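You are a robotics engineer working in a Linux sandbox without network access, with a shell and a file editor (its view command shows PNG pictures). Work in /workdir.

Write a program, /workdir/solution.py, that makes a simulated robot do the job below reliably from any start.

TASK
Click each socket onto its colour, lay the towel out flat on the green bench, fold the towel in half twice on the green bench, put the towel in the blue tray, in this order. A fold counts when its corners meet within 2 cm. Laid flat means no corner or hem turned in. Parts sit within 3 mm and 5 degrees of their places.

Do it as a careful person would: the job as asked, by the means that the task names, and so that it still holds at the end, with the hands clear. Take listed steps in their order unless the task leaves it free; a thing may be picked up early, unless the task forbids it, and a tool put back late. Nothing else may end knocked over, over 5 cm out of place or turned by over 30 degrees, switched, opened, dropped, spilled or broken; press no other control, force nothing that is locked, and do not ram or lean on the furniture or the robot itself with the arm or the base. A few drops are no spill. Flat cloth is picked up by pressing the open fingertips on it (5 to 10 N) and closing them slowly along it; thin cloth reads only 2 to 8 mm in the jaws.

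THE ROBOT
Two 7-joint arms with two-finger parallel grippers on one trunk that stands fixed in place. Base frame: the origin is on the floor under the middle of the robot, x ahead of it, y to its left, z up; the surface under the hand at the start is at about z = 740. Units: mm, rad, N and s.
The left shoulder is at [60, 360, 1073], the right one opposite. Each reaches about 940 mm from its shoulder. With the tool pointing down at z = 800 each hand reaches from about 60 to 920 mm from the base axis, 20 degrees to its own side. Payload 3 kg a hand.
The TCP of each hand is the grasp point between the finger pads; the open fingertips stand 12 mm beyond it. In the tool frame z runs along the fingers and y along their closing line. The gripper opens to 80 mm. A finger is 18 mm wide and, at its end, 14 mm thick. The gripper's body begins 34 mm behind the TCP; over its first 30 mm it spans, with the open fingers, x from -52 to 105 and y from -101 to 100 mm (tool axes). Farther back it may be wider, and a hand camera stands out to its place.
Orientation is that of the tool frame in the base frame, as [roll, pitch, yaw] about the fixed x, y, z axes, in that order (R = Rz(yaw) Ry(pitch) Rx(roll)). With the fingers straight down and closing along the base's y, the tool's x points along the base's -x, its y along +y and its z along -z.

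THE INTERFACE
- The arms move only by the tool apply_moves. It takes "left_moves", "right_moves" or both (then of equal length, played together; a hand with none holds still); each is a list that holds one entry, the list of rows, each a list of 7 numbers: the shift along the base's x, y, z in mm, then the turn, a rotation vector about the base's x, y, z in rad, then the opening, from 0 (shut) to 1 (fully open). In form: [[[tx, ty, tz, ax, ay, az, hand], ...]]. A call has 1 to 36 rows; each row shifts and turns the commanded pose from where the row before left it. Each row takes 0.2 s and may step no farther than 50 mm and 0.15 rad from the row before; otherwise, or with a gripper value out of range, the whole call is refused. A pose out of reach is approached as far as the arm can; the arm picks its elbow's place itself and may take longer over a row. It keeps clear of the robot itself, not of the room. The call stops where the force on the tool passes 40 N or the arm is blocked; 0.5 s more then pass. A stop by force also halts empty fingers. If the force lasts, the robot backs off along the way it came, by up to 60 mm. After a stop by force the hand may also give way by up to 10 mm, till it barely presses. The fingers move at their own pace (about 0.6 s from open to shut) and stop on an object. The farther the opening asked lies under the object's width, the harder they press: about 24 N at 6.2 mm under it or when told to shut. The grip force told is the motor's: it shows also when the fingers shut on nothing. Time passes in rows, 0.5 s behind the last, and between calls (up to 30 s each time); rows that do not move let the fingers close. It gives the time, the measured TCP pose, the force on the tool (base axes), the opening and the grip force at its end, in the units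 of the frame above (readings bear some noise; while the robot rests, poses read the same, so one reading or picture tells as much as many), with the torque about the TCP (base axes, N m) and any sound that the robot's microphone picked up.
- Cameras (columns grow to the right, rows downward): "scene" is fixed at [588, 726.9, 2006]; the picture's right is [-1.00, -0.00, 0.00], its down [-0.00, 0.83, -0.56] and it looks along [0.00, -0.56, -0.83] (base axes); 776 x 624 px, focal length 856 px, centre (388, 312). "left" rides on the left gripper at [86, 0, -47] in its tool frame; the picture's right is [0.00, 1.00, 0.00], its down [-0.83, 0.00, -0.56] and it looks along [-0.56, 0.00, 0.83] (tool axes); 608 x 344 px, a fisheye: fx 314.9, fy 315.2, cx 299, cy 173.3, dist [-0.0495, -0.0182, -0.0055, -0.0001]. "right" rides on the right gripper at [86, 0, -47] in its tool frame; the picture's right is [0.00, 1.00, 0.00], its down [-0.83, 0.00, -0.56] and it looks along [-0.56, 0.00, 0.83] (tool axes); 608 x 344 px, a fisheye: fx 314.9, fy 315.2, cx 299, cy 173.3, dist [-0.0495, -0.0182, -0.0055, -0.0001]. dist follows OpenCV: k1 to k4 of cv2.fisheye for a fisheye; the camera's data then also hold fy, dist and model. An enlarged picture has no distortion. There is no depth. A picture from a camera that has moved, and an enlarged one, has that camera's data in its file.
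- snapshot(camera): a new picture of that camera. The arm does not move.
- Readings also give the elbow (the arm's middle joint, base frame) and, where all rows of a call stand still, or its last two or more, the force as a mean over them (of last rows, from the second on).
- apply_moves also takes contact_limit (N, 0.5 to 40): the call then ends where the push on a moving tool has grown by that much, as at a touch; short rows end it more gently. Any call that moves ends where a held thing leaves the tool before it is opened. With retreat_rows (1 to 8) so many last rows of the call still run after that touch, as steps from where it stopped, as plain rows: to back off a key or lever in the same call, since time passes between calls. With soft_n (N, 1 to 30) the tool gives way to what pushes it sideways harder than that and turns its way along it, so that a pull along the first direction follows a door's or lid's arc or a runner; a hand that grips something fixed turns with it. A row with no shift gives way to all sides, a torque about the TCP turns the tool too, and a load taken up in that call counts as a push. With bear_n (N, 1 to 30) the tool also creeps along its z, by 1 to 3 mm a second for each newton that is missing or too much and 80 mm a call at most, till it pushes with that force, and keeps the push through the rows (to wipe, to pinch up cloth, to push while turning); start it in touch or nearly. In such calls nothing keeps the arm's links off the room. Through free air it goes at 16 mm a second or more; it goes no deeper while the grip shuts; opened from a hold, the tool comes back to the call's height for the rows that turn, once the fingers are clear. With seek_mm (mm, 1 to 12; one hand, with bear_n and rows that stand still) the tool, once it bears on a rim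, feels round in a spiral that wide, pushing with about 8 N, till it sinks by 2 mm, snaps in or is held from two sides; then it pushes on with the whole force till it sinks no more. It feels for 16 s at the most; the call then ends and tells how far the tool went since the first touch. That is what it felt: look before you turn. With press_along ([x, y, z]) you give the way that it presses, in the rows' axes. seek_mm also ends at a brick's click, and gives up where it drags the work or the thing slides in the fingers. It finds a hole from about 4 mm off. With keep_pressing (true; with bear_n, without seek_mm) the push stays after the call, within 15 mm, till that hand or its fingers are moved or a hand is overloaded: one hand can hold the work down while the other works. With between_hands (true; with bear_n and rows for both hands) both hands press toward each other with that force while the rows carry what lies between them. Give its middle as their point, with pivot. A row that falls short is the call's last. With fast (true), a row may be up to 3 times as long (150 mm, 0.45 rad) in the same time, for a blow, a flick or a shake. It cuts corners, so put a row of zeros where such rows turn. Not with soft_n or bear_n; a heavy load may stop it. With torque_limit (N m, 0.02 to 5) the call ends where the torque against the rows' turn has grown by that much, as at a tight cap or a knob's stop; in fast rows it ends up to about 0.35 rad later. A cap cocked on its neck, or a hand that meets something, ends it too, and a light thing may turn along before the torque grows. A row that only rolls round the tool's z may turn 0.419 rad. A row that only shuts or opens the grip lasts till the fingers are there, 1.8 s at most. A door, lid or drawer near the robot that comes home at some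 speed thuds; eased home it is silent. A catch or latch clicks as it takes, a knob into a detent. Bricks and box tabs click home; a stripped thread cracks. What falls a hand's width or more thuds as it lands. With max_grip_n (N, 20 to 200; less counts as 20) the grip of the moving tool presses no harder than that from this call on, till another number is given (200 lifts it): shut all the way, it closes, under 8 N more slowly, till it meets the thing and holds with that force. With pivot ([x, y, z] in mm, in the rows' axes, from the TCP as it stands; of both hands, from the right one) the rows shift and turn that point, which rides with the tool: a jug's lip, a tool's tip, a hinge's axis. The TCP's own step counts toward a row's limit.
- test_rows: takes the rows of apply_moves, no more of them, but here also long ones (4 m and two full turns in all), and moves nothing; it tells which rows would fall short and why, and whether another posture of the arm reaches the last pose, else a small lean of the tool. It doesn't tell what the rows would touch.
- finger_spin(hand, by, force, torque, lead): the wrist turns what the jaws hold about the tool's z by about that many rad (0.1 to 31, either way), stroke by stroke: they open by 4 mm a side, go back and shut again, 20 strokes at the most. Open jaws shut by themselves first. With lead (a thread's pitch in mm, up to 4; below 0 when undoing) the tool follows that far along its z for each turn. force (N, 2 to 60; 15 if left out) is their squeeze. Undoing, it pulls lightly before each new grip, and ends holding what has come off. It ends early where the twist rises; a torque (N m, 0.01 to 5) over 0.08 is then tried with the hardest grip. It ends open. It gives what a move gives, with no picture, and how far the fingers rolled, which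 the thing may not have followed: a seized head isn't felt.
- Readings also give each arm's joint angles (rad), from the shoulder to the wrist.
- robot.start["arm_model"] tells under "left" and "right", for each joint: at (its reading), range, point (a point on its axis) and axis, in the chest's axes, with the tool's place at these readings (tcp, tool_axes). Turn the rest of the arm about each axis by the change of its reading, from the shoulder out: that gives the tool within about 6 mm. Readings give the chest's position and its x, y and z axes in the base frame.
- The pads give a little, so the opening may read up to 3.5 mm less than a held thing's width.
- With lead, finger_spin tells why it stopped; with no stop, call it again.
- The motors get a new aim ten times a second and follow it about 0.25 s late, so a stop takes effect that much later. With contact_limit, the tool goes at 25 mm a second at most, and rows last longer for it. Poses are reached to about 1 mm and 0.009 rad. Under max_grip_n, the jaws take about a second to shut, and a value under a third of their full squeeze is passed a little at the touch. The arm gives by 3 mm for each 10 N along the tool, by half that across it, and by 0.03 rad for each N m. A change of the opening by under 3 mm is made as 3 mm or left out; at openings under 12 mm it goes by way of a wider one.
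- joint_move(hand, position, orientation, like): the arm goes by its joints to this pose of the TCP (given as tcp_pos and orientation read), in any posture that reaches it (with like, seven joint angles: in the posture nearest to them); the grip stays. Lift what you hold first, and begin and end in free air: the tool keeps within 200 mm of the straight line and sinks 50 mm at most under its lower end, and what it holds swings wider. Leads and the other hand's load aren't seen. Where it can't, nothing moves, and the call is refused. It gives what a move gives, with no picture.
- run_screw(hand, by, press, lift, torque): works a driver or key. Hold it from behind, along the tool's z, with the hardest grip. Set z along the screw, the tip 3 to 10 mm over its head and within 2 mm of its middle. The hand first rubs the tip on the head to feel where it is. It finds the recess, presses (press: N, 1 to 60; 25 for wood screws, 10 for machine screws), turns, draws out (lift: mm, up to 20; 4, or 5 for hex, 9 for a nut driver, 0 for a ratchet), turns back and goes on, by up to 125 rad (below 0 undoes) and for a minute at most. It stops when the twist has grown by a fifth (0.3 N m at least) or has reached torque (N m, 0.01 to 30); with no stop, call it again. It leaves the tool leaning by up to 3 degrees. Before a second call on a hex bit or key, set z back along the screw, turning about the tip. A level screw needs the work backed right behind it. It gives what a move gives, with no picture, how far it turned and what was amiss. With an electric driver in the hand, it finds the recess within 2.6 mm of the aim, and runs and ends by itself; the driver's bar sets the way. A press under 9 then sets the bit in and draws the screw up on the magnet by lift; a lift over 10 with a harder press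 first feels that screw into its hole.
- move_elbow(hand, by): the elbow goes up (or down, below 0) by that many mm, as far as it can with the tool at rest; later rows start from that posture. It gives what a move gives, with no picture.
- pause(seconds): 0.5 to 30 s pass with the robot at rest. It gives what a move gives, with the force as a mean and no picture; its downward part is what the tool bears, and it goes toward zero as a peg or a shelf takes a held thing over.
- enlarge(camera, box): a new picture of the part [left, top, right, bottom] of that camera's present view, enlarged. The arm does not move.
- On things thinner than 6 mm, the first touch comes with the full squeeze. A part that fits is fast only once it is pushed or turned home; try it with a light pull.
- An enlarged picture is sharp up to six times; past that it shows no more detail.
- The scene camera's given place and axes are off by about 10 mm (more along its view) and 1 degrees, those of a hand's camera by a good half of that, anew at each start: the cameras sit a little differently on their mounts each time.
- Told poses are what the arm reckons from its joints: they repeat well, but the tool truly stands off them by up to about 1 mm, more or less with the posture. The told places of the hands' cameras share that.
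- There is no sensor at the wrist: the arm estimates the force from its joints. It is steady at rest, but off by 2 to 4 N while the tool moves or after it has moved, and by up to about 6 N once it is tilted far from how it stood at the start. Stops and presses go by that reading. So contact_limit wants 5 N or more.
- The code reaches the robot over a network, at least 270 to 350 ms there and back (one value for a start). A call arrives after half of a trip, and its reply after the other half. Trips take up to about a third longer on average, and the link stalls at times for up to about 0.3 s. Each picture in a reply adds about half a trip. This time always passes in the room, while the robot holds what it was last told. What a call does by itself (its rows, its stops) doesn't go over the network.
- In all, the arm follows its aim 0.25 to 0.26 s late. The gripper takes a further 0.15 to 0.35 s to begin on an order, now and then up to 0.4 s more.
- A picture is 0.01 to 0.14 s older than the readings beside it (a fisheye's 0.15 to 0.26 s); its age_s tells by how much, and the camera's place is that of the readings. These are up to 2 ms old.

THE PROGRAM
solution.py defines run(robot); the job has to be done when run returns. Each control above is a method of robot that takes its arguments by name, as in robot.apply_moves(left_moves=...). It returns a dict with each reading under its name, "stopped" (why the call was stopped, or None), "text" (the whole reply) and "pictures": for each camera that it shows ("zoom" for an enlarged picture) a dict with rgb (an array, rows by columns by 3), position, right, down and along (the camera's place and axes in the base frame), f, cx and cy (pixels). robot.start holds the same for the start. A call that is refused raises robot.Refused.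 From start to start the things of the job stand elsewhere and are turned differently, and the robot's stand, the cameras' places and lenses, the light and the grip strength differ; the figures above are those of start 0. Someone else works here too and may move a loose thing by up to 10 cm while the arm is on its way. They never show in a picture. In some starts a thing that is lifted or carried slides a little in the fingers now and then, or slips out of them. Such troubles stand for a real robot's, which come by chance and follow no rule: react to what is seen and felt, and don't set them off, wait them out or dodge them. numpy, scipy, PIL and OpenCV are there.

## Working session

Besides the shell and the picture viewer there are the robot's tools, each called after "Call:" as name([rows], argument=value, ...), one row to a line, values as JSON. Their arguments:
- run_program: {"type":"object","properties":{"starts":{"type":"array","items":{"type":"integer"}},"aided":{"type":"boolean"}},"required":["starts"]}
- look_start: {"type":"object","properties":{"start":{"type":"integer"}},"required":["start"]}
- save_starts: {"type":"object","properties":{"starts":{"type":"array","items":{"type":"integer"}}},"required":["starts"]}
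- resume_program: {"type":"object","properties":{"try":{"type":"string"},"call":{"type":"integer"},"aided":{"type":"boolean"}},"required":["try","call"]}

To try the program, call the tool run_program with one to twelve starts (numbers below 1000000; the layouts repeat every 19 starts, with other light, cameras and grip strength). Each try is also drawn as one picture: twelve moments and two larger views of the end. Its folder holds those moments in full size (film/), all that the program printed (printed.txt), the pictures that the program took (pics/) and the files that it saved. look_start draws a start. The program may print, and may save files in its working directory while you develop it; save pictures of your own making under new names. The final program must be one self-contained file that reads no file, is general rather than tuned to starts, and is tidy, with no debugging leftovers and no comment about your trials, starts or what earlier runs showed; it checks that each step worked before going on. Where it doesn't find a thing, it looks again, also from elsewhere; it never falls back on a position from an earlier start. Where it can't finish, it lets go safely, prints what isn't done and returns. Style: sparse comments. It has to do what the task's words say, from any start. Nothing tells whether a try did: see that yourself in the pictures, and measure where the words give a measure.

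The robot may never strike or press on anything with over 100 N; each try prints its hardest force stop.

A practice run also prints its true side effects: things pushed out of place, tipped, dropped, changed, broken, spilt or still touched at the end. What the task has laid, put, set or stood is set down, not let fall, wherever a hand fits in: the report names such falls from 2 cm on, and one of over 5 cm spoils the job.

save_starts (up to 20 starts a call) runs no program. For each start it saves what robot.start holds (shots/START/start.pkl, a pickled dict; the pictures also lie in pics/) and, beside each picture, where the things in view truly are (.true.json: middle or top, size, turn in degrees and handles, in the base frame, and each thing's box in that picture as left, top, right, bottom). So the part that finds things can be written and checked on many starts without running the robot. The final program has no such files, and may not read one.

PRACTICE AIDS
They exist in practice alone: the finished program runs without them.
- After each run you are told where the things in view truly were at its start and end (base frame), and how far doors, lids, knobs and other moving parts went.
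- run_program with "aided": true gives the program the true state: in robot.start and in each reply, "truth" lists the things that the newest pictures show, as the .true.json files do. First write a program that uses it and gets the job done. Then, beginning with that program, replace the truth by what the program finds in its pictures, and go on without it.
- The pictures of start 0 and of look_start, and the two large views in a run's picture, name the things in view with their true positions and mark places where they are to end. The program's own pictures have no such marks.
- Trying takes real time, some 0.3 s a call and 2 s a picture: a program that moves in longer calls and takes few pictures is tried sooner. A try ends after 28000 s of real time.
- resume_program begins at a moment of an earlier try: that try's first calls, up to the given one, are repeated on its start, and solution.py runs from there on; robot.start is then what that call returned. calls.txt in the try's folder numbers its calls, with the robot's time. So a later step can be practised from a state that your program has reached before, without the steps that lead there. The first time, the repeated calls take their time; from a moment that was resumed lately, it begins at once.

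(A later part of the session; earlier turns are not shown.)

```bash
cd /workdir; wc -l src/*; cat src/80_towel_job.py
```

```text
    90 src/10_head.py
   170 src/20_view.py
   162 src/30_rail.py
   134 src/40_sockets.py
   210 src/50_arms.py
   483 src/60_socket_job.py
   126 src/70_cloth.py
    88 src/75_tray.py
   599 src/80_towel_job.py
    19 src/90_run.py
  2081 total


# ---------------------------------------------------------------- spreading and folding the towel

TOUCH = BENCH + 14
HOVER = BENCH + 75
HANG = BENCH + 385
FOLD_HANG = BENCH + 205
HELD, HELD_DOUBLE, HELD_PACKET = (0.8, 24), (3.3, 9), (2.5, 24)
PINCH, WIDE_PINCH, SCOOP = 42, 52, 78
INSET, TENT = 15, 64
FIRST_LAY, SECOND_LAY = way(np.radians(235)), way(np.radians(-50))


def arc_course(centre, lay):
    """Points and headings along which a hanging fold is laid down round a centre."""
    start = centre - 121 * lay
    return [(at(start, FOLD_HANG), heading(lay))] + [
        (at(start + 196 * lay * np.sin(t) ** 1.18, TOUCH + 13 + 157 * max(np.cos(t), 0) ** 1.18), heading(lay))
        for t in np.linspace(0, np.pi / 2, 11)]


def edge_course(start, lay):
    """The same for a fold that is first drawn in over the bench's edge, which keeps its ends from turning under."""
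    low, turn = BENCH + 140, heading(lay)
    bend = [start + [115, 0] + 126 * np.array([np.sin(abs(a)), np.sign(a) * (1 - np.cos(a))]) for a in np.linspace(0, turn, 6)]
    return ([(at(start, FOLD_HANG), 0), (at(start, low - 30), 0)]
            + [(at(xy, low - 15 * t), t * turn) for xy, t in zip(bend, np.linspace(0, 1, 6))]
            + [(at(bend[-1] + 150 * lay, TOUCH + 13), turn)])


def lay_path(end, ahead, height=HANG):
    """The way along which the hanging towel is drawn down, so that its hem trails and it has no slack."""
    knee = at(end - 315 * ahead, height - 50)
    return [at(end - 425 * ahead, height), *np.linspace(knee, at(end, TOUCH + 13), 6)]


def ease(station):
    return {hand: eased(hand, *pose) for hand, pose in station.items()}


class TowelJob:
    """A station is a dict of (position, axes) for the hands at work."""

    def __init__(self, arms, rail, board):
        self.arms, self.tray = arms, Tray(arms)
        self.left_out = [rail.outline(10), board.outline(10)]
        self.left_limit = np.r_[rail.outline(), board.outline()][:, 1].min()
        sockets = [Socket(c, rail.seat(c), rail.up).hull(2) for c in range(8)]
        self.fixtures = np.concatenate(sockets + [np.linspace(rail.hull()[:4], rail.hull()[4:], 40).reshape(-1, 3),
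                                                  board.rim(BOARD)])
        self.near_edge = 315.0
        self.slack = self.wariness = 0.0
        self.tried, self.doubted = [], np.zeros(2)
        self.chance = np.random.default_rng(0)

    @property
    def middle(self):
        return np.array([max(self.near_edge + 212, 540), self.left_limit - 262])

    def run(self):
        self.make_room()
        for attempt in count():
            self.slack = max(attempt - 2, 0)
            try:
                return self.put_in_tray(self.fold_again(self.fold_once(self.lay_flat(afresh=attempt > 0))))
            except Trouble as trouble:
                note("TROUBLE", trouble)
                self.let_go()
                if self.arms.clock > GIVE_UP:
                    raise

    # -- looking

    def make_room(self):
        """Measures the bench, and slides the tray aside and square to it."""
        views = self.views_round(self.middle, 480)
        grid = Grid([100, self.left_limit - 480], [700, self.left_limit - 30], 2.0)
        maps = [view.flatten(grid, BENCH) for view in views]
        top = np.all([(np.maximum(bench_likeness(rgb), cloth_evidence(rgb)) > 0.4) | (free < 0.9) for rgb, free in maps], axis=0)
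        self.near_edge = grid.xy[np.cumsum(top.mean(1) - 0.35).argmin(), 0, 0] + 2
        self.left_out.append(Rectangle((self.near_edge - 495, 0), 0, (500, 1500)).outline())
        note("bench", self.near_edge, self.left_limit)
        self.clear_tray((520, self.left_limit - 520))

    def clear_tray(self, xy):
        self.arms.park("left")
        self.tray.find(xy)
        place = self.tray.place
        shift = np.array([self.middle[0] + 20, min(self.left_limit - 645, place.middle[1])]) - place.middle
        if abs(shift[0]) > 60 or shift[1] < -15 or abs(place.angle) > 0.15:
            self.tray.slide(shift, -place.angle)

    def views_round(self, middle, radius):
        arms, views = self.arms, []
        for far in HANDS:
            goals = {}
            for hand in HANDS:
                p, axes = arms.viewpoint(hand, at(middle, BENCH), -SIDE[hand] * (2.36 if hand == far else 0.9), 0, 500)
                goals[hand] = [(at(arms.tcp(hand), max(arms.tcp(hand)[2], BENCH + 120)),), (p, axes, 80)]
            arms.move(goals)
            views += [arms.look(hand, at(middle, BENCH), radius) for hand in HANDS]
        for hand in HANDS:
            arms.straighten(hand)
        return views

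    def survey(self):
        for shift, radius in (((0, 0), 350), ((0, -150), 520), ((60, 150), 520)):
            views = self.views_round(self.middle + shift, radius)
            if self.tray.has_strayed(views, Grid(self.middle - 240, self.middle + 240, 4.0)):
                note("STRAYED")
                self.clear_tray(self.tray.place.middle)
                views = self.views_round(self.middle + shift, radius)
            towel = Towel(views, self.middle + shift, self.left_out)
            note("STATE", towel.share, truth(self, towel), *([towel.lengths, towel.gaps, towel.astray, towel.curls] if towel.share > 0.05 else []))
            if towel.share > 0.1:
                return towel
        raise Trouble("the towel was not found")

    # -- planning

    def possible(self, *stations, opening=50):
        """Whether the arms can take these stations, clear of each other and of the things about."""
        obstacles = np.r_[self.fixtures, self.tray.place.rim(RIM)] + 8 * UP
        for station in stations:
            for hand, (p, axes) in station.items():
                if (not in_reach(hand, p, axes) or wrist_angle(hand, p, lean_and_yaw(hand, p, axes)[3])[1] > 2.6
                        or p[2] < HOVER and min(clearance(p + 8 * UP, axes, o, obstacles) for o in (0, opening / 2, opening)) < 7):
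                    return False
            if len(station) == 2 and arms_apart(station) < (25 + self.wariness if station["left"][0][2] < HOVER else 8):
                return False
        return True

    def pressing(self, hand, xy, yaw, opening, pitch=0.0):
        """A pose with both fingertips on the cloth, leaning about their line if the arm needs it; or None."""
        poses = ((at(xy, TOUCH + 9 * abs(pitch + lean)), tool(yaw, pitch + lean)) for lean in (0, 0.12, -0.12, 0.25, -0.25))
        return next((pose for pose in poses if self.possible({hand: pose}, opening=opening)), None)

    def within_bounds(self, corners, overhang=0.0):
        rim = np.linspace(corners, np.roll(corners, 1, 0), 12).reshape(-1, 2)
        return (corners[:, 0].min() > self.near_edge + 5 - overhang and corners[:, 1].max() < self.left_limit - 8
                and self.tray.place.outside(rim).min() > 5)

    # -- handling cloth

    def follow(self, *stations, step=45.0, **options):
        return self.arms.move({hand: [station[hand] for station in stations] for hand in stations[0]}, step, **options)

    def holding(self, widths=HELD):
        return [hand for hand in HANDS if self.arms.opening[hand] < 1 and widths[0] < self.arms.width(hand) < widths[1]]

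    def carry(self, *stations, step=25.0):
        for _ in range(3):
            stopped = self.follow(*map(ease, stations), step=step)
            if len(self.holding()) < len(stations[0]):
                raise Trouble("the towel slipped out of the fingers")
            misses = [max(norm(self.arms.tcp(hand) - p) for hand, (p, _) in station.items()) for station in stations]
            if stopped or misses[-1] < 25:
                break
            stations = stations[int(np.argmin(misses)):]
        if stopped or misses[-1] >= 25:
            raise Trouble("a hand did not get through with the towel")

    def hover(self, station, opening):
        """Brings the hands over a station, each from its own side; a hand that is not needed keeps away."""
        arms, goals = self.arms, {}
        for hand in HANDS:
            here, side = arms.tcp(hand), SIDE[hand]
            p, axes = station.get(hand, (at((400, 560 * side), 0), tool()))
            wide = at((p[0], side * max(side * p[1], side * self.middle[1] + 200)), BENCH + (150 if hand in station else 330))
            if len(station) == 1 and hand in station and norm(here[:2] - p[:2]) < 400 and here[2] < BENCH + 200:
                wide = at((here + p) / 2, HOVER + 30)
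            goals[hand] = [(at(here, max(here[2], HOVER + 30)),), (*eased(hand, wide, axes), opening),
                           eased(hand, at(p, HOVER) if hand in station else wide, axes)]
        arms.travel(goals)

    def touch(self, station, opening):
        self.arms.travel({hand: [(p + 12 * UP, axes, opening)] for hand, (p, axes) in station.items()}, step=25)
        self.arms.move({hand: (p + UP,) for hand, (p, _) in station.items()}, step=5, contact_limit=9)

    def withdraw(self, hands):
        arms = self.arms
        apart = np.array([0, 50.0, 0]) * (len(hands) == 2)
        high = {hand: at(arms.tcp(hand), max(arms.tcp(hand)[2], HOVER + 15)) for hand in hands}
        arms.move({hand: [eased(hand, q, arms.pose(hand)[1]) for q in (p, p + SIDE[hand] * apart + 20 * UP)]
                   for hand, p in high.items()}, step=30)

    def pinch(self, station, opening, tries=3, widths=HELD):
        """Closes fingertips that touch the cloth; a hand that gets no proper pleat tries wider."""
        arms = self.arms
        for more in range(tries):
            wide = min(opening + 8 * more, 80)
            if more:
                for hand in set(station) & set(self.holding()):
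                    arms.grip([hand], np.arange(12, opening - 8, 8))
                arms.move({hand: [(at(p, TOUCH + 20),), (None, None, wide), ()] for hand, (p, _) in station.items()})
                self.touch(station, wide)
            arms.grip(station, [wide, *np.arange(wide, 0, -8), 0, 0, 0], bear_n=7 + more)
            self.tighten(station)
            note("pinched", [arms.width(hand) for hand in station])
            station = {hand: pose for hand, pose in station.items() if hand not in self.holding(widths)}
            if not station:
                return
        raise Trouble("the fingers missed the towel")

    def tighten(self, hands):
        """Fingers that close slowly on cloth may stop before they press; those are shut anew."""
        for openings, limit in (([0] * 4, 60), ([13, 0, 0], 200)):
            slack = [hand for hand in hands if self.arms.now[hand + "_grip_force"] < 12]
            if slack:
                self.arms.grip(slack, openings, max_grip_n=limit)

    def release(self, hands, ahead, stroke=False):
        """Opens the fingers and takes them up, out of the pleat's way; or first strokes a hem that lies back on top."""
        self.arms.grip(hands, [30])
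        poses = {hand: self.arms.pose(hand) for hand in hands}
        shifts = [at(40 * ahead, -6)] if stroke else [at(12 * ahead, 12), at(25 * ahead, 45)]
        self.follow(*(ease({hand: (p + shift, axes) for hand, (p, axes) in poses.items()}) for shift in shifts), step=12)
        self.withdraw(hands)

    def let_go(self):
        """Gets the hands empty and clear after a mishap, laying down what they hold."""
        arms, hands = self.arms, self.holding()
        if len(hands) == 1 and arms.tcp(hands[0])[2] > HOVER:
            try:
                return self.lay_by_one(hands[0])
            except Trouble:
                hands = self.holding()
        if hands:
            inward = max(self.middle[0] - min(arms.tcp(hand)[0] for hand in hands), 0)
            arms.move({hand: [(arms.tcp(hand) + [inward, 0, 30],), (at(arms.tcp(hand) + [inward, 0, 0], HOVER),)] for hand in hands})
            arms.move({hand: (at(arms.tcp(hand), TOUCH + 10),) for hand in hands}, step=5, contact_limit=9)
        arms.grip(HANDS, [40])
        self.withdraw(HANDS)

    # -- laying it flat

    def lay_flat(self, afresh=False):
        sweeps, stretches, shares, curl_allowed = 0, 0, [0.0] * 2 * afresh, 14.0
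        while self.arms.clock < GIVE_UP:
            towel = self.survey()
            shares.append(towel.share)
            placed = self.within_bounds(towel.corners) and np.abs(towel.middle - self.middle).max() < 45 and not afresh
            open_out = placed and towel.is_oblong(0, TOWEL - 15, TOWEL - 15, 30, 70) and towel.astray.max() < 12
            flaps = np.flatnonzero(towel.gaps > (14 if sweeps else 11))
            short = np.flatnonzero(towel.lengths < TOWEL - (11 if stretches else 8))
            afresh = False
            if open_out and not len(flaps) and not len(short):
                # The far right corner ends at the bottom, where the other layers hold it down.
                if (np.roll(towel.curls, -towel.facing([-1, 0])) - [0, 0, 7, 0]).max() < curl_allowed:
                    self.wariness = 0.0
                    return towel
                curl_allowed += 3
            try:
                touched_up = False
                if open_out and len(flaps) and sweeps < 2:
                    sweeps += 1
                    touched_up = any([self.sweep(towel, k) for k in flaps])
                elif open_out and len(short) and not len(flaps) and stretches < 2 and towel.lengths.min() > TOWEL - 32:
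                    stretches += 1
                    touched_up = any([self.stretch(towel, k) for k in short])
                if not touched_up and towel.outline[:, 0].min() < self.near_edge + 12:
                    self.drag(towel, np.array([80.0, 0]))
                elif not touched_up:
                    tangled = len(shares) > 2 and max(shares[-3:]) < 0.6
                    sweeps, stretches, shares = 0, 0, [] if tangled else shares
                    self.spread(towel, tangled)
                self.wariness = 0.0
            except Trouble as trouble:
                note("TROUBLE", trouble)
                self.wariness = min(self.wariness + 25, 50)
                self.let_go()
        raise Trouble("the towel would not lie flat")

    def abreast(self, x, z, span, axes):
        return {hand: (np.array([x, self.middle[1] + SIDE[hand] * span / 2, z]), axes[hand]) for hand in HANDS}

    def hem_grasps(self, hand, tip, run):
        """Poses that scoop up the hem beside a tip, each with the way out; a pinch would crease a corner for good."""
        xy, out = tip.beside(run)
        poses = (self.pressing(hand, xy - INSET * out, heading(out) + turn, PINCH + 8) for turn in (np.pi / 2, -np.pi / 2))
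        return [(*pose, out) for pose in poses if pose]

    def plan_spread(self, towel, tips, beside):
        """How to take two tips, one to a hand: the stations from the pinch till it hangs, and the way along x that its top faces away from."""
< truncated lines 298-345 >
...nd, tip.xy, tip.crisp, label(self, tip))
                    self.tried.append((towel.share, tip.xy))
                    self.hover({hand: (p, axes)}, PINCH)
                    self.touch({hand: (p, axes)}, PINCH)
                    self.pinch({hand: (p, axes)}, PINCH)
                    return self.lay_by_one(hand)
        self.drag(towel, self.middle - towel.middle)

    def lay_by_two(self, stations, lay):
        """Lifts the towel by two places, pulls it taut and draws it onto the bench.

        If it seems to hang by one hem, it is drawn in over the bench's edge, which keeps the other from turning under.
        """
        arms = self.arms
        self.hover(stations[0], PINCH)
        self.touch(stations[0], PINCH)
        self.pinch(stations[0], PINCH, tries=2)
        self.carry({hand: (p + 30 * UP, axes) for hand, (p, axes) in stations[0].items()}, *stations[1:], step=40)
        axes = {hand: pose[1] for hand, pose in stations[-1].items()}
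        taut = self.follow(self.abreast(self.middle[0], HANG, 400, axes), step=4, contact_limit=5)
        span = norm(arms.tcp("left") - arms.tcp("right")) - (12 if taut else 0)
        note("taut", span, [arms.width(hand) for hand in HANDS])
        ahead = np.array([1.0 if span < 335 else lay, 0])
        if span < 335:
            start, end = self.near_edge - 32, self.middle[0] + 170
            path = [(start, HANG), *np.linspace((start, HANG - 100), (end, TOUCH + 13), 7)]
        else:
            path = [p[::2] for p in lay_path(self.middle + 165 * ahead, ahead)]
        self.carry(*(self.abreast(x, z, span, axes) for x, z in path))
        self.release(HANDS, ahead, stroke=ahead[0] != lay)

    def lay_by_one(self, hand):
        arms = self.arms
        arms.park(other_hand(hand))
        for ahead in map(way, SIDE[hand] * np.radians([127, 145, 165, 20])):
            down = [{hand: (p, tool())} for p in lay_path(self.middle + 235 * ahead, ahead, HANG + 70)]
            if self.possible(*map(ease, down)):
                break
        here, axes = arms.pose(hand)
        self.carry({hand: (at(here, max(here[2], BENCH + 300)), tool(lean_and_yaw(hand, here, axes)[3]))}, *down, step=35)
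        self.release([hand], ahead)

    def drag(self, towel, shift):
        """Presses on the towel, well forward on the line that its rear end is to follow, and slides it."""
        ahead = unit(shift)
        rear = towel.outline[towel.outline @ ahead < (towel.outline @ ahead).min() + 10].mean(0)
        spots = towel.grid.xy[cv2.erode(np.uint8(towel.mask), disc(14)) > 0][::97]
        for xy in spots[np.argsort(2 * np.abs((spots - rear) @ across(ahead)) - np.minimum((spots - rear) @ ahead, 300))]:
            for hand, turn in product(sorted(HANDS, key=lambda h: -SIDE[h] * xy[1]), (0, np.pi)):
                end = self.pressing(hand, xy + shift, heading(shift) + turn, 30)
                station = end and {hand: (at(xy, end[0][2]), end[1])}
                if end and self.possible(station, opening=30):
                    note("## drag", hand, xy, shift)
                    self.hover(station, 30)
                    self.touch(station, 30)
                    return self.rub({hand: shift})
        raise Trouble("the towel is out of reach")

    def rub(self, shifts):
        """Presses the touching fingertips on the cloth and shifts them along the bench."""
        rows = int(max(map(norm, shifts.values())) / 10) + 3
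        self.arms.play({hand: [[*share * shift, 0, 0, 0, 0, self.arms.opening[hand] / 80] for share in [0, 0] + [1 / rows] * rows]
                        for hand, shift in shifts.items()}, bear_n=5)
        self.withdraw(shifts)

    def stretch(self, towel, k):
        """Presses near both ends of a side and draws them apart, which pulls out a ridge; tells whether it could."""
        ends = towel.corners[[k, (k + 1) % 4]]
        outs = unit(ends - ends[::-1])
        pull = (TOWEL + 2 - towel.lengths[k]) / 2 + 5
        for inside, order, *turns in product((70, 120, 170, 220), ((0, 1), (1, 0)), (np.pi, 0), (np.pi, 0)):
            station = {hand: self.pressing(hand, ends[n] - inside * towel.normals[k] - 20 * outs[n], heading(outs[n]) + turn, 50)
                       for hand, n, turn in zip(HANDS, order, turns)}
            if None not in station.values() and station["left"][0][1] > station["right"][0][1] - 60 and arms_apart(station) > 45:
                note("## stretch", k, inside, towel.lengths[k])
                self.hover(station, 50)
                self.touch(station, 50)
                self.rub({hand: pull * outs[n] for hand, n in zip(HANDS, order)})
                return True
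        return False

    def sweep(self, towel, k):
        """Strokes a corner outward with one hand while the other holds the towel down; tells whether it could."""
        arms, corner = self.arms, towel.corners[k]
        out = unit(towel.normals[k] + towel.normals[k - 1])
        for short, hand in product((8, 25), sorted(HANDS, key=lambda h: -SIDE[h] * out[1])):
            other = other_hand(hand)
            start = corner - (2 * towel.gaps[k] + 25) * out
            ends = [self.pressing(hand, corner - short * out, yaw, 10) for yaw in (heading(out), heading(-out), bearing(hand, corner))]
            anchors = [self.pressing(other, towel.middle - 40 * out + [0, aside * SIDE[other]], 0, 10) for aside in (0, 50, 100, 130)]
            plans = (({hand: (at(start, end[0][2]), end[1]), other: anchor}, end) for anchor, end in product(anchors, ends) if end and anchor)
            station, end = next((plan for plan in plans if self.possible(plan[0], opening=10)
                                 and min(arms_apart(plan[0]), arms_apart({**plan[0], hand: plan[1]})) > 60 + self.wariness), (None, None))
            if station:
                break
        else:
            return False
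        note("## sweep", hand, corner, towel.gaps[k])
        self.hover(station, 0)
        self.touch(station, 0)
        arms.grip([other], [0] * 3, bear_n=10, keep_pressing=True)
        arms.grip([hand], [0] * 2, bear_n=3)
        z = arms.tcp(hand)[2] + 2
        arms.move({hand: [(at(arms.tcp(hand), z),), (at(end[0], z),)]}, step=6)
        arms.grip([hand], [0] * 6, bear_n=8)
        self.withdraw(HANDS)
        return True

    # -- folding

    def fold_stations(self, station, facing, course):
        """The stations that lift the cloth by its middle line, so that the halves hang together, and take it along a course.

        The half that looks toward facing comes to lie beneath, with the fold ahead.
        """
        if None in station.values():
            raise Trouble("the towel lies out of reach")
        middle = sum(p for p, _ in station.values())[:2] / 2
        course = [(p, wrap(angle - heading(facing))) for p, angle in course]
        swing = [(at(middle + t * (course[0][0][:2] - middle), FOLD_HANG), t * course[0][1]) for t in np.linspace(0, 1, 8)]
        stations = [{hand: (point + rot(turn * UP) @ at(p[:2] - middle + 2 * unit(p[:2] - middle), 0), rot(turn * UP) @ axes)
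                     for hand, (p, axes) in station.items()} for point, turn in swing + course[1:]]
        if not self.possible(station, *map(ease, stations[::2] + stations[-1:])):
            raise Trouble("the towel lies where it cannot be folded")
        return stations

    def reach_unmoved(self, towel, station, opening):
        """Brings the hands over a station; tells whether the towel still lies there as it did."""
        self.hover(station, opening)
        confirmed = norm(towel.middle - self.doubted) < 3
        if confirmed or all(towel.still_at(self.arms.look(hand, at(p, CLOTH), 60), p[:2]) for hand, (p, _) in station.items()):
            return True
        note("MOVED")
        self.doubted = towel.middle
        self.withdraw(station)
        return False

    def on_hem(self, hand, towel, side, facing, inside, lean=0.0):
        """A pose that pinches a pleat square to a side, at its middle; the half that is to lie beneath gets a little more."""
        out = towel.normals[side % 4]
        return self.pressing(hand, towel.on_side(side) - inside * out - 1.5 * facing, heading(-out), 60, -lean)

    def fold_once(self, towel):
        for _ in range(3):
            near = towel.facing([-1, 0])
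            station = {hand: self.on_hem(hand, towel, near - SIDE[hand], towel.normals[near], 11) for hand in HANDS}
            centre = np.array([max(self.near_edge + 222, 490), self.left_limit - 240])
            stations = self.fold_stations(station, towel.normals[near], arc_course(centre, FIRST_LAY))
            note("## fold 1")
            if self.reach_unmoved(towel, station, WIDE_PINCH):
                self.touch(station, WIDE_PINCH)
                self.pinch(station, WIDE_PINCH)
                self.carry(*stations[:8])
                self.carry(*stations[8:], step=20)
                self.release(HANDS, FIRST_LAY)
                strip = self.survey()
                if not strip.is_oblong(strip.facing(FIRST_LAY), TOWEL + 1, TOWEL / 2, 13, 13):
                    raise Trouble("the first fold is not neat")
                return strip
            towel = self.survey()
        raise Trouble("the towel does not lie still")

    def take_both_layers(self, station, out):
        """Lifts the strip's spine till both open hems arch up together, then closes on the arch clear of the bench."""
        arms, spine, hem = self.arms, {"right": station["right"]}, station["left"][0]
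        self.touch(spine, WIDE_PINCH)
        self.pinch(spine, WIDE_PINCH, widths=HELD_DOUBLE)
        p, axes = station["right"]
        self.carry({"right": (p + at(11 * out, TENT), rot(at(-0.05 * across(out), 0)) @ axes)}, step=15)
        for above in (5, 2):
            arms.go("left", (at(hem, BENCH + 55), None, 76), (hem + 20 * UP,), (hem + above * UP,), step=15)
            arms.grip(["left"], [*np.arange(76, 0, -8), 0, 0, 0])
            self.tighten(["left"])
            note("arch", arms.width("left"), arms.width("right"), above)
            if "left" in self.holding(HELD_DOUBLE):
                return
            arms.grip(["left"], [40, 76])
        raise Trouble("the fingers missed the lower layer")

    def fold_again(self, strip):
        for _ in range(3):
            spine = strip.facing(FIRST_LAY)
            facing = strip.normals[(spine + 1) % 4]
            station = {"left": self.on_hem("left", strip, spine + 2, facing, 14, 0.2),
                       "right": self.on_hem("right", strip, spine, facing, 13, 0.06)}
            course = edge_course(np.array([self.near_edge - 48, self.middle[1] + 137]), SECOND_LAY)
            stations = self.fold_stations(station, facing, course)
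            note("## fold 2")
            if self.reach_unmoved(strip, station, WIDE_PINCH):
                self.take_both_layers(station, strip.normals[(spine + 2) % 4])
                self.carry(*stations[:9])
                note("hangs", [self.arms.width(hand) for hand in HANDS], truth(self))
                self.carry(*stations[9:], step=20)
                self.release(HANDS, SECOND_LAY)
                return self.survey()
            strip = self.survey()
        raise Trouble("the towel does not lie still")

    # -- into the tray

    def scoop(self, station, out):
        """Takes hold of the fold: the inner finger stays put and pins the layers while the outer one sweeps them up to it."""
        arms = self.arms
        self.touch(station, SCOOP)
        gaps = np.r_[[SCOOP] * 3, np.arange(SCOOP - 4, 8, -4), [0] * 4]
        creep = np.r_[0, 0, -np.diff(np.maximum(gaps, 6))[:-1]] / 2
        arms.play({"right": [[*-c * out, 0, 0, 0, 0, gap / 80] for c, gap in zip(creep, gaps)]}, bear_n=9)
        self.tighten(station)
        note("spine", arms.width("right"))
        if self.holding(HELD_PACKET):
            return True
        arms.grip(station, [12, 30])
        self.withdraw(station)
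        return False

    def put_in_tray(self, packet):
        """Takes the second fold toward its closed end, where the layers cannot slide on each other."""
        arms, tray = self.arms, self.tray
        for beyond, aside in ((5, -46), (10, -39), (1, -53), (14, -46)):
            if not self.is_neat(packet):
                raise Trouble("the second fold is not neat")
            arms.park("left")
            tray.find(tray.place.middle)
            k = packet.facing(SECOND_LAY)
            out = packet.normals[k]
            axes = rot(at(0.04 * across(out), 0)) @ tool(heading(out) + np.pi / 2)
            station = {"right": (at(packet.on_side(k) - (SCOOP / 2 - beyond) * out + aside * across(out), TOUCH), axes)}
            note("## tow")
            if self.reach_unmoved(packet, station, SCOOP) and self.scoop(station, out):
                self.tow(out, aside)
                return self.check_in_tray()
            packet = self.survey()
        raise Trouble("the folded towel could not be taken")

    def tow(self, out, aside):
        """Tows the folded towel by its fold over the tray's rim, so that it stays flat."""
        arms, place = self.arms, self.tray.place
        into = min(np.r_[place.axes.T, -place.axes.T], key=lambda axis: axis[1])
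        p = arms.tcp("right")
        tail, stations = p[:2] - 90 * out, []
        for q in [p + at(40 * out, 7)] + [at(place.middle + along * into + 0.9 * aside * across(into), TOUCH + height)
                                          for along, height in ((-250, 25), (-175, 66), (-80, 66), (10, 42), (40, 14))]:
            for r in np.linspace(p, q, int(norm(q - p) / 20) + 2)[1:]:
                tail = r[:2] + 90 * unit(tail - r[:2])
                stations.append({"right": (r, tool(heading(r[:2] - tail) + np.pi / 2))})
            p = q
        self.carry(*stations)
        arms.grip(["right"], [30])
        arms.rise("right", BENCH + 120)

    def is_neat(self, packet, slack=0.0):
        """Whether the corners meet: a layer that falls short makes another stick out, and a skewed one blunts a corner."""
        slack += self.slack
        return packet.share > 0.2 and packet.is_oblong(0, TOWEL / 2 - 2, TOWEL / 2 - 2, 15 + slack, 12 + slack)

    def check_in_tray(self):
        place = self.tray.place
        packet = Towel([self.tray.overlook(place.middle, yaw, -0.2, 240) for yaw in (0.3, 2.4)], place.middle, z=CLOTH + 5, reach=180)
        note("IN TRAY", packet.share, truth(self, packet), *([packet.lengths, packet.gaps, packet.astray, place.outside(packet.outline).max()] if packet.share > 0.05 else []))
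        if not self.is_neat(packet, 14) or place.outside(packet.outline).max() > 0:
            raise Trouble("the towel does not lie neatly in the tray")

    def return_tray(self):
        if self.tray.place:
            self.arms.park("left")
            self.tray.find(self.tray.place.middle)
            self.tray.slide(-self.tray.moved, -self.tray.turned)
```

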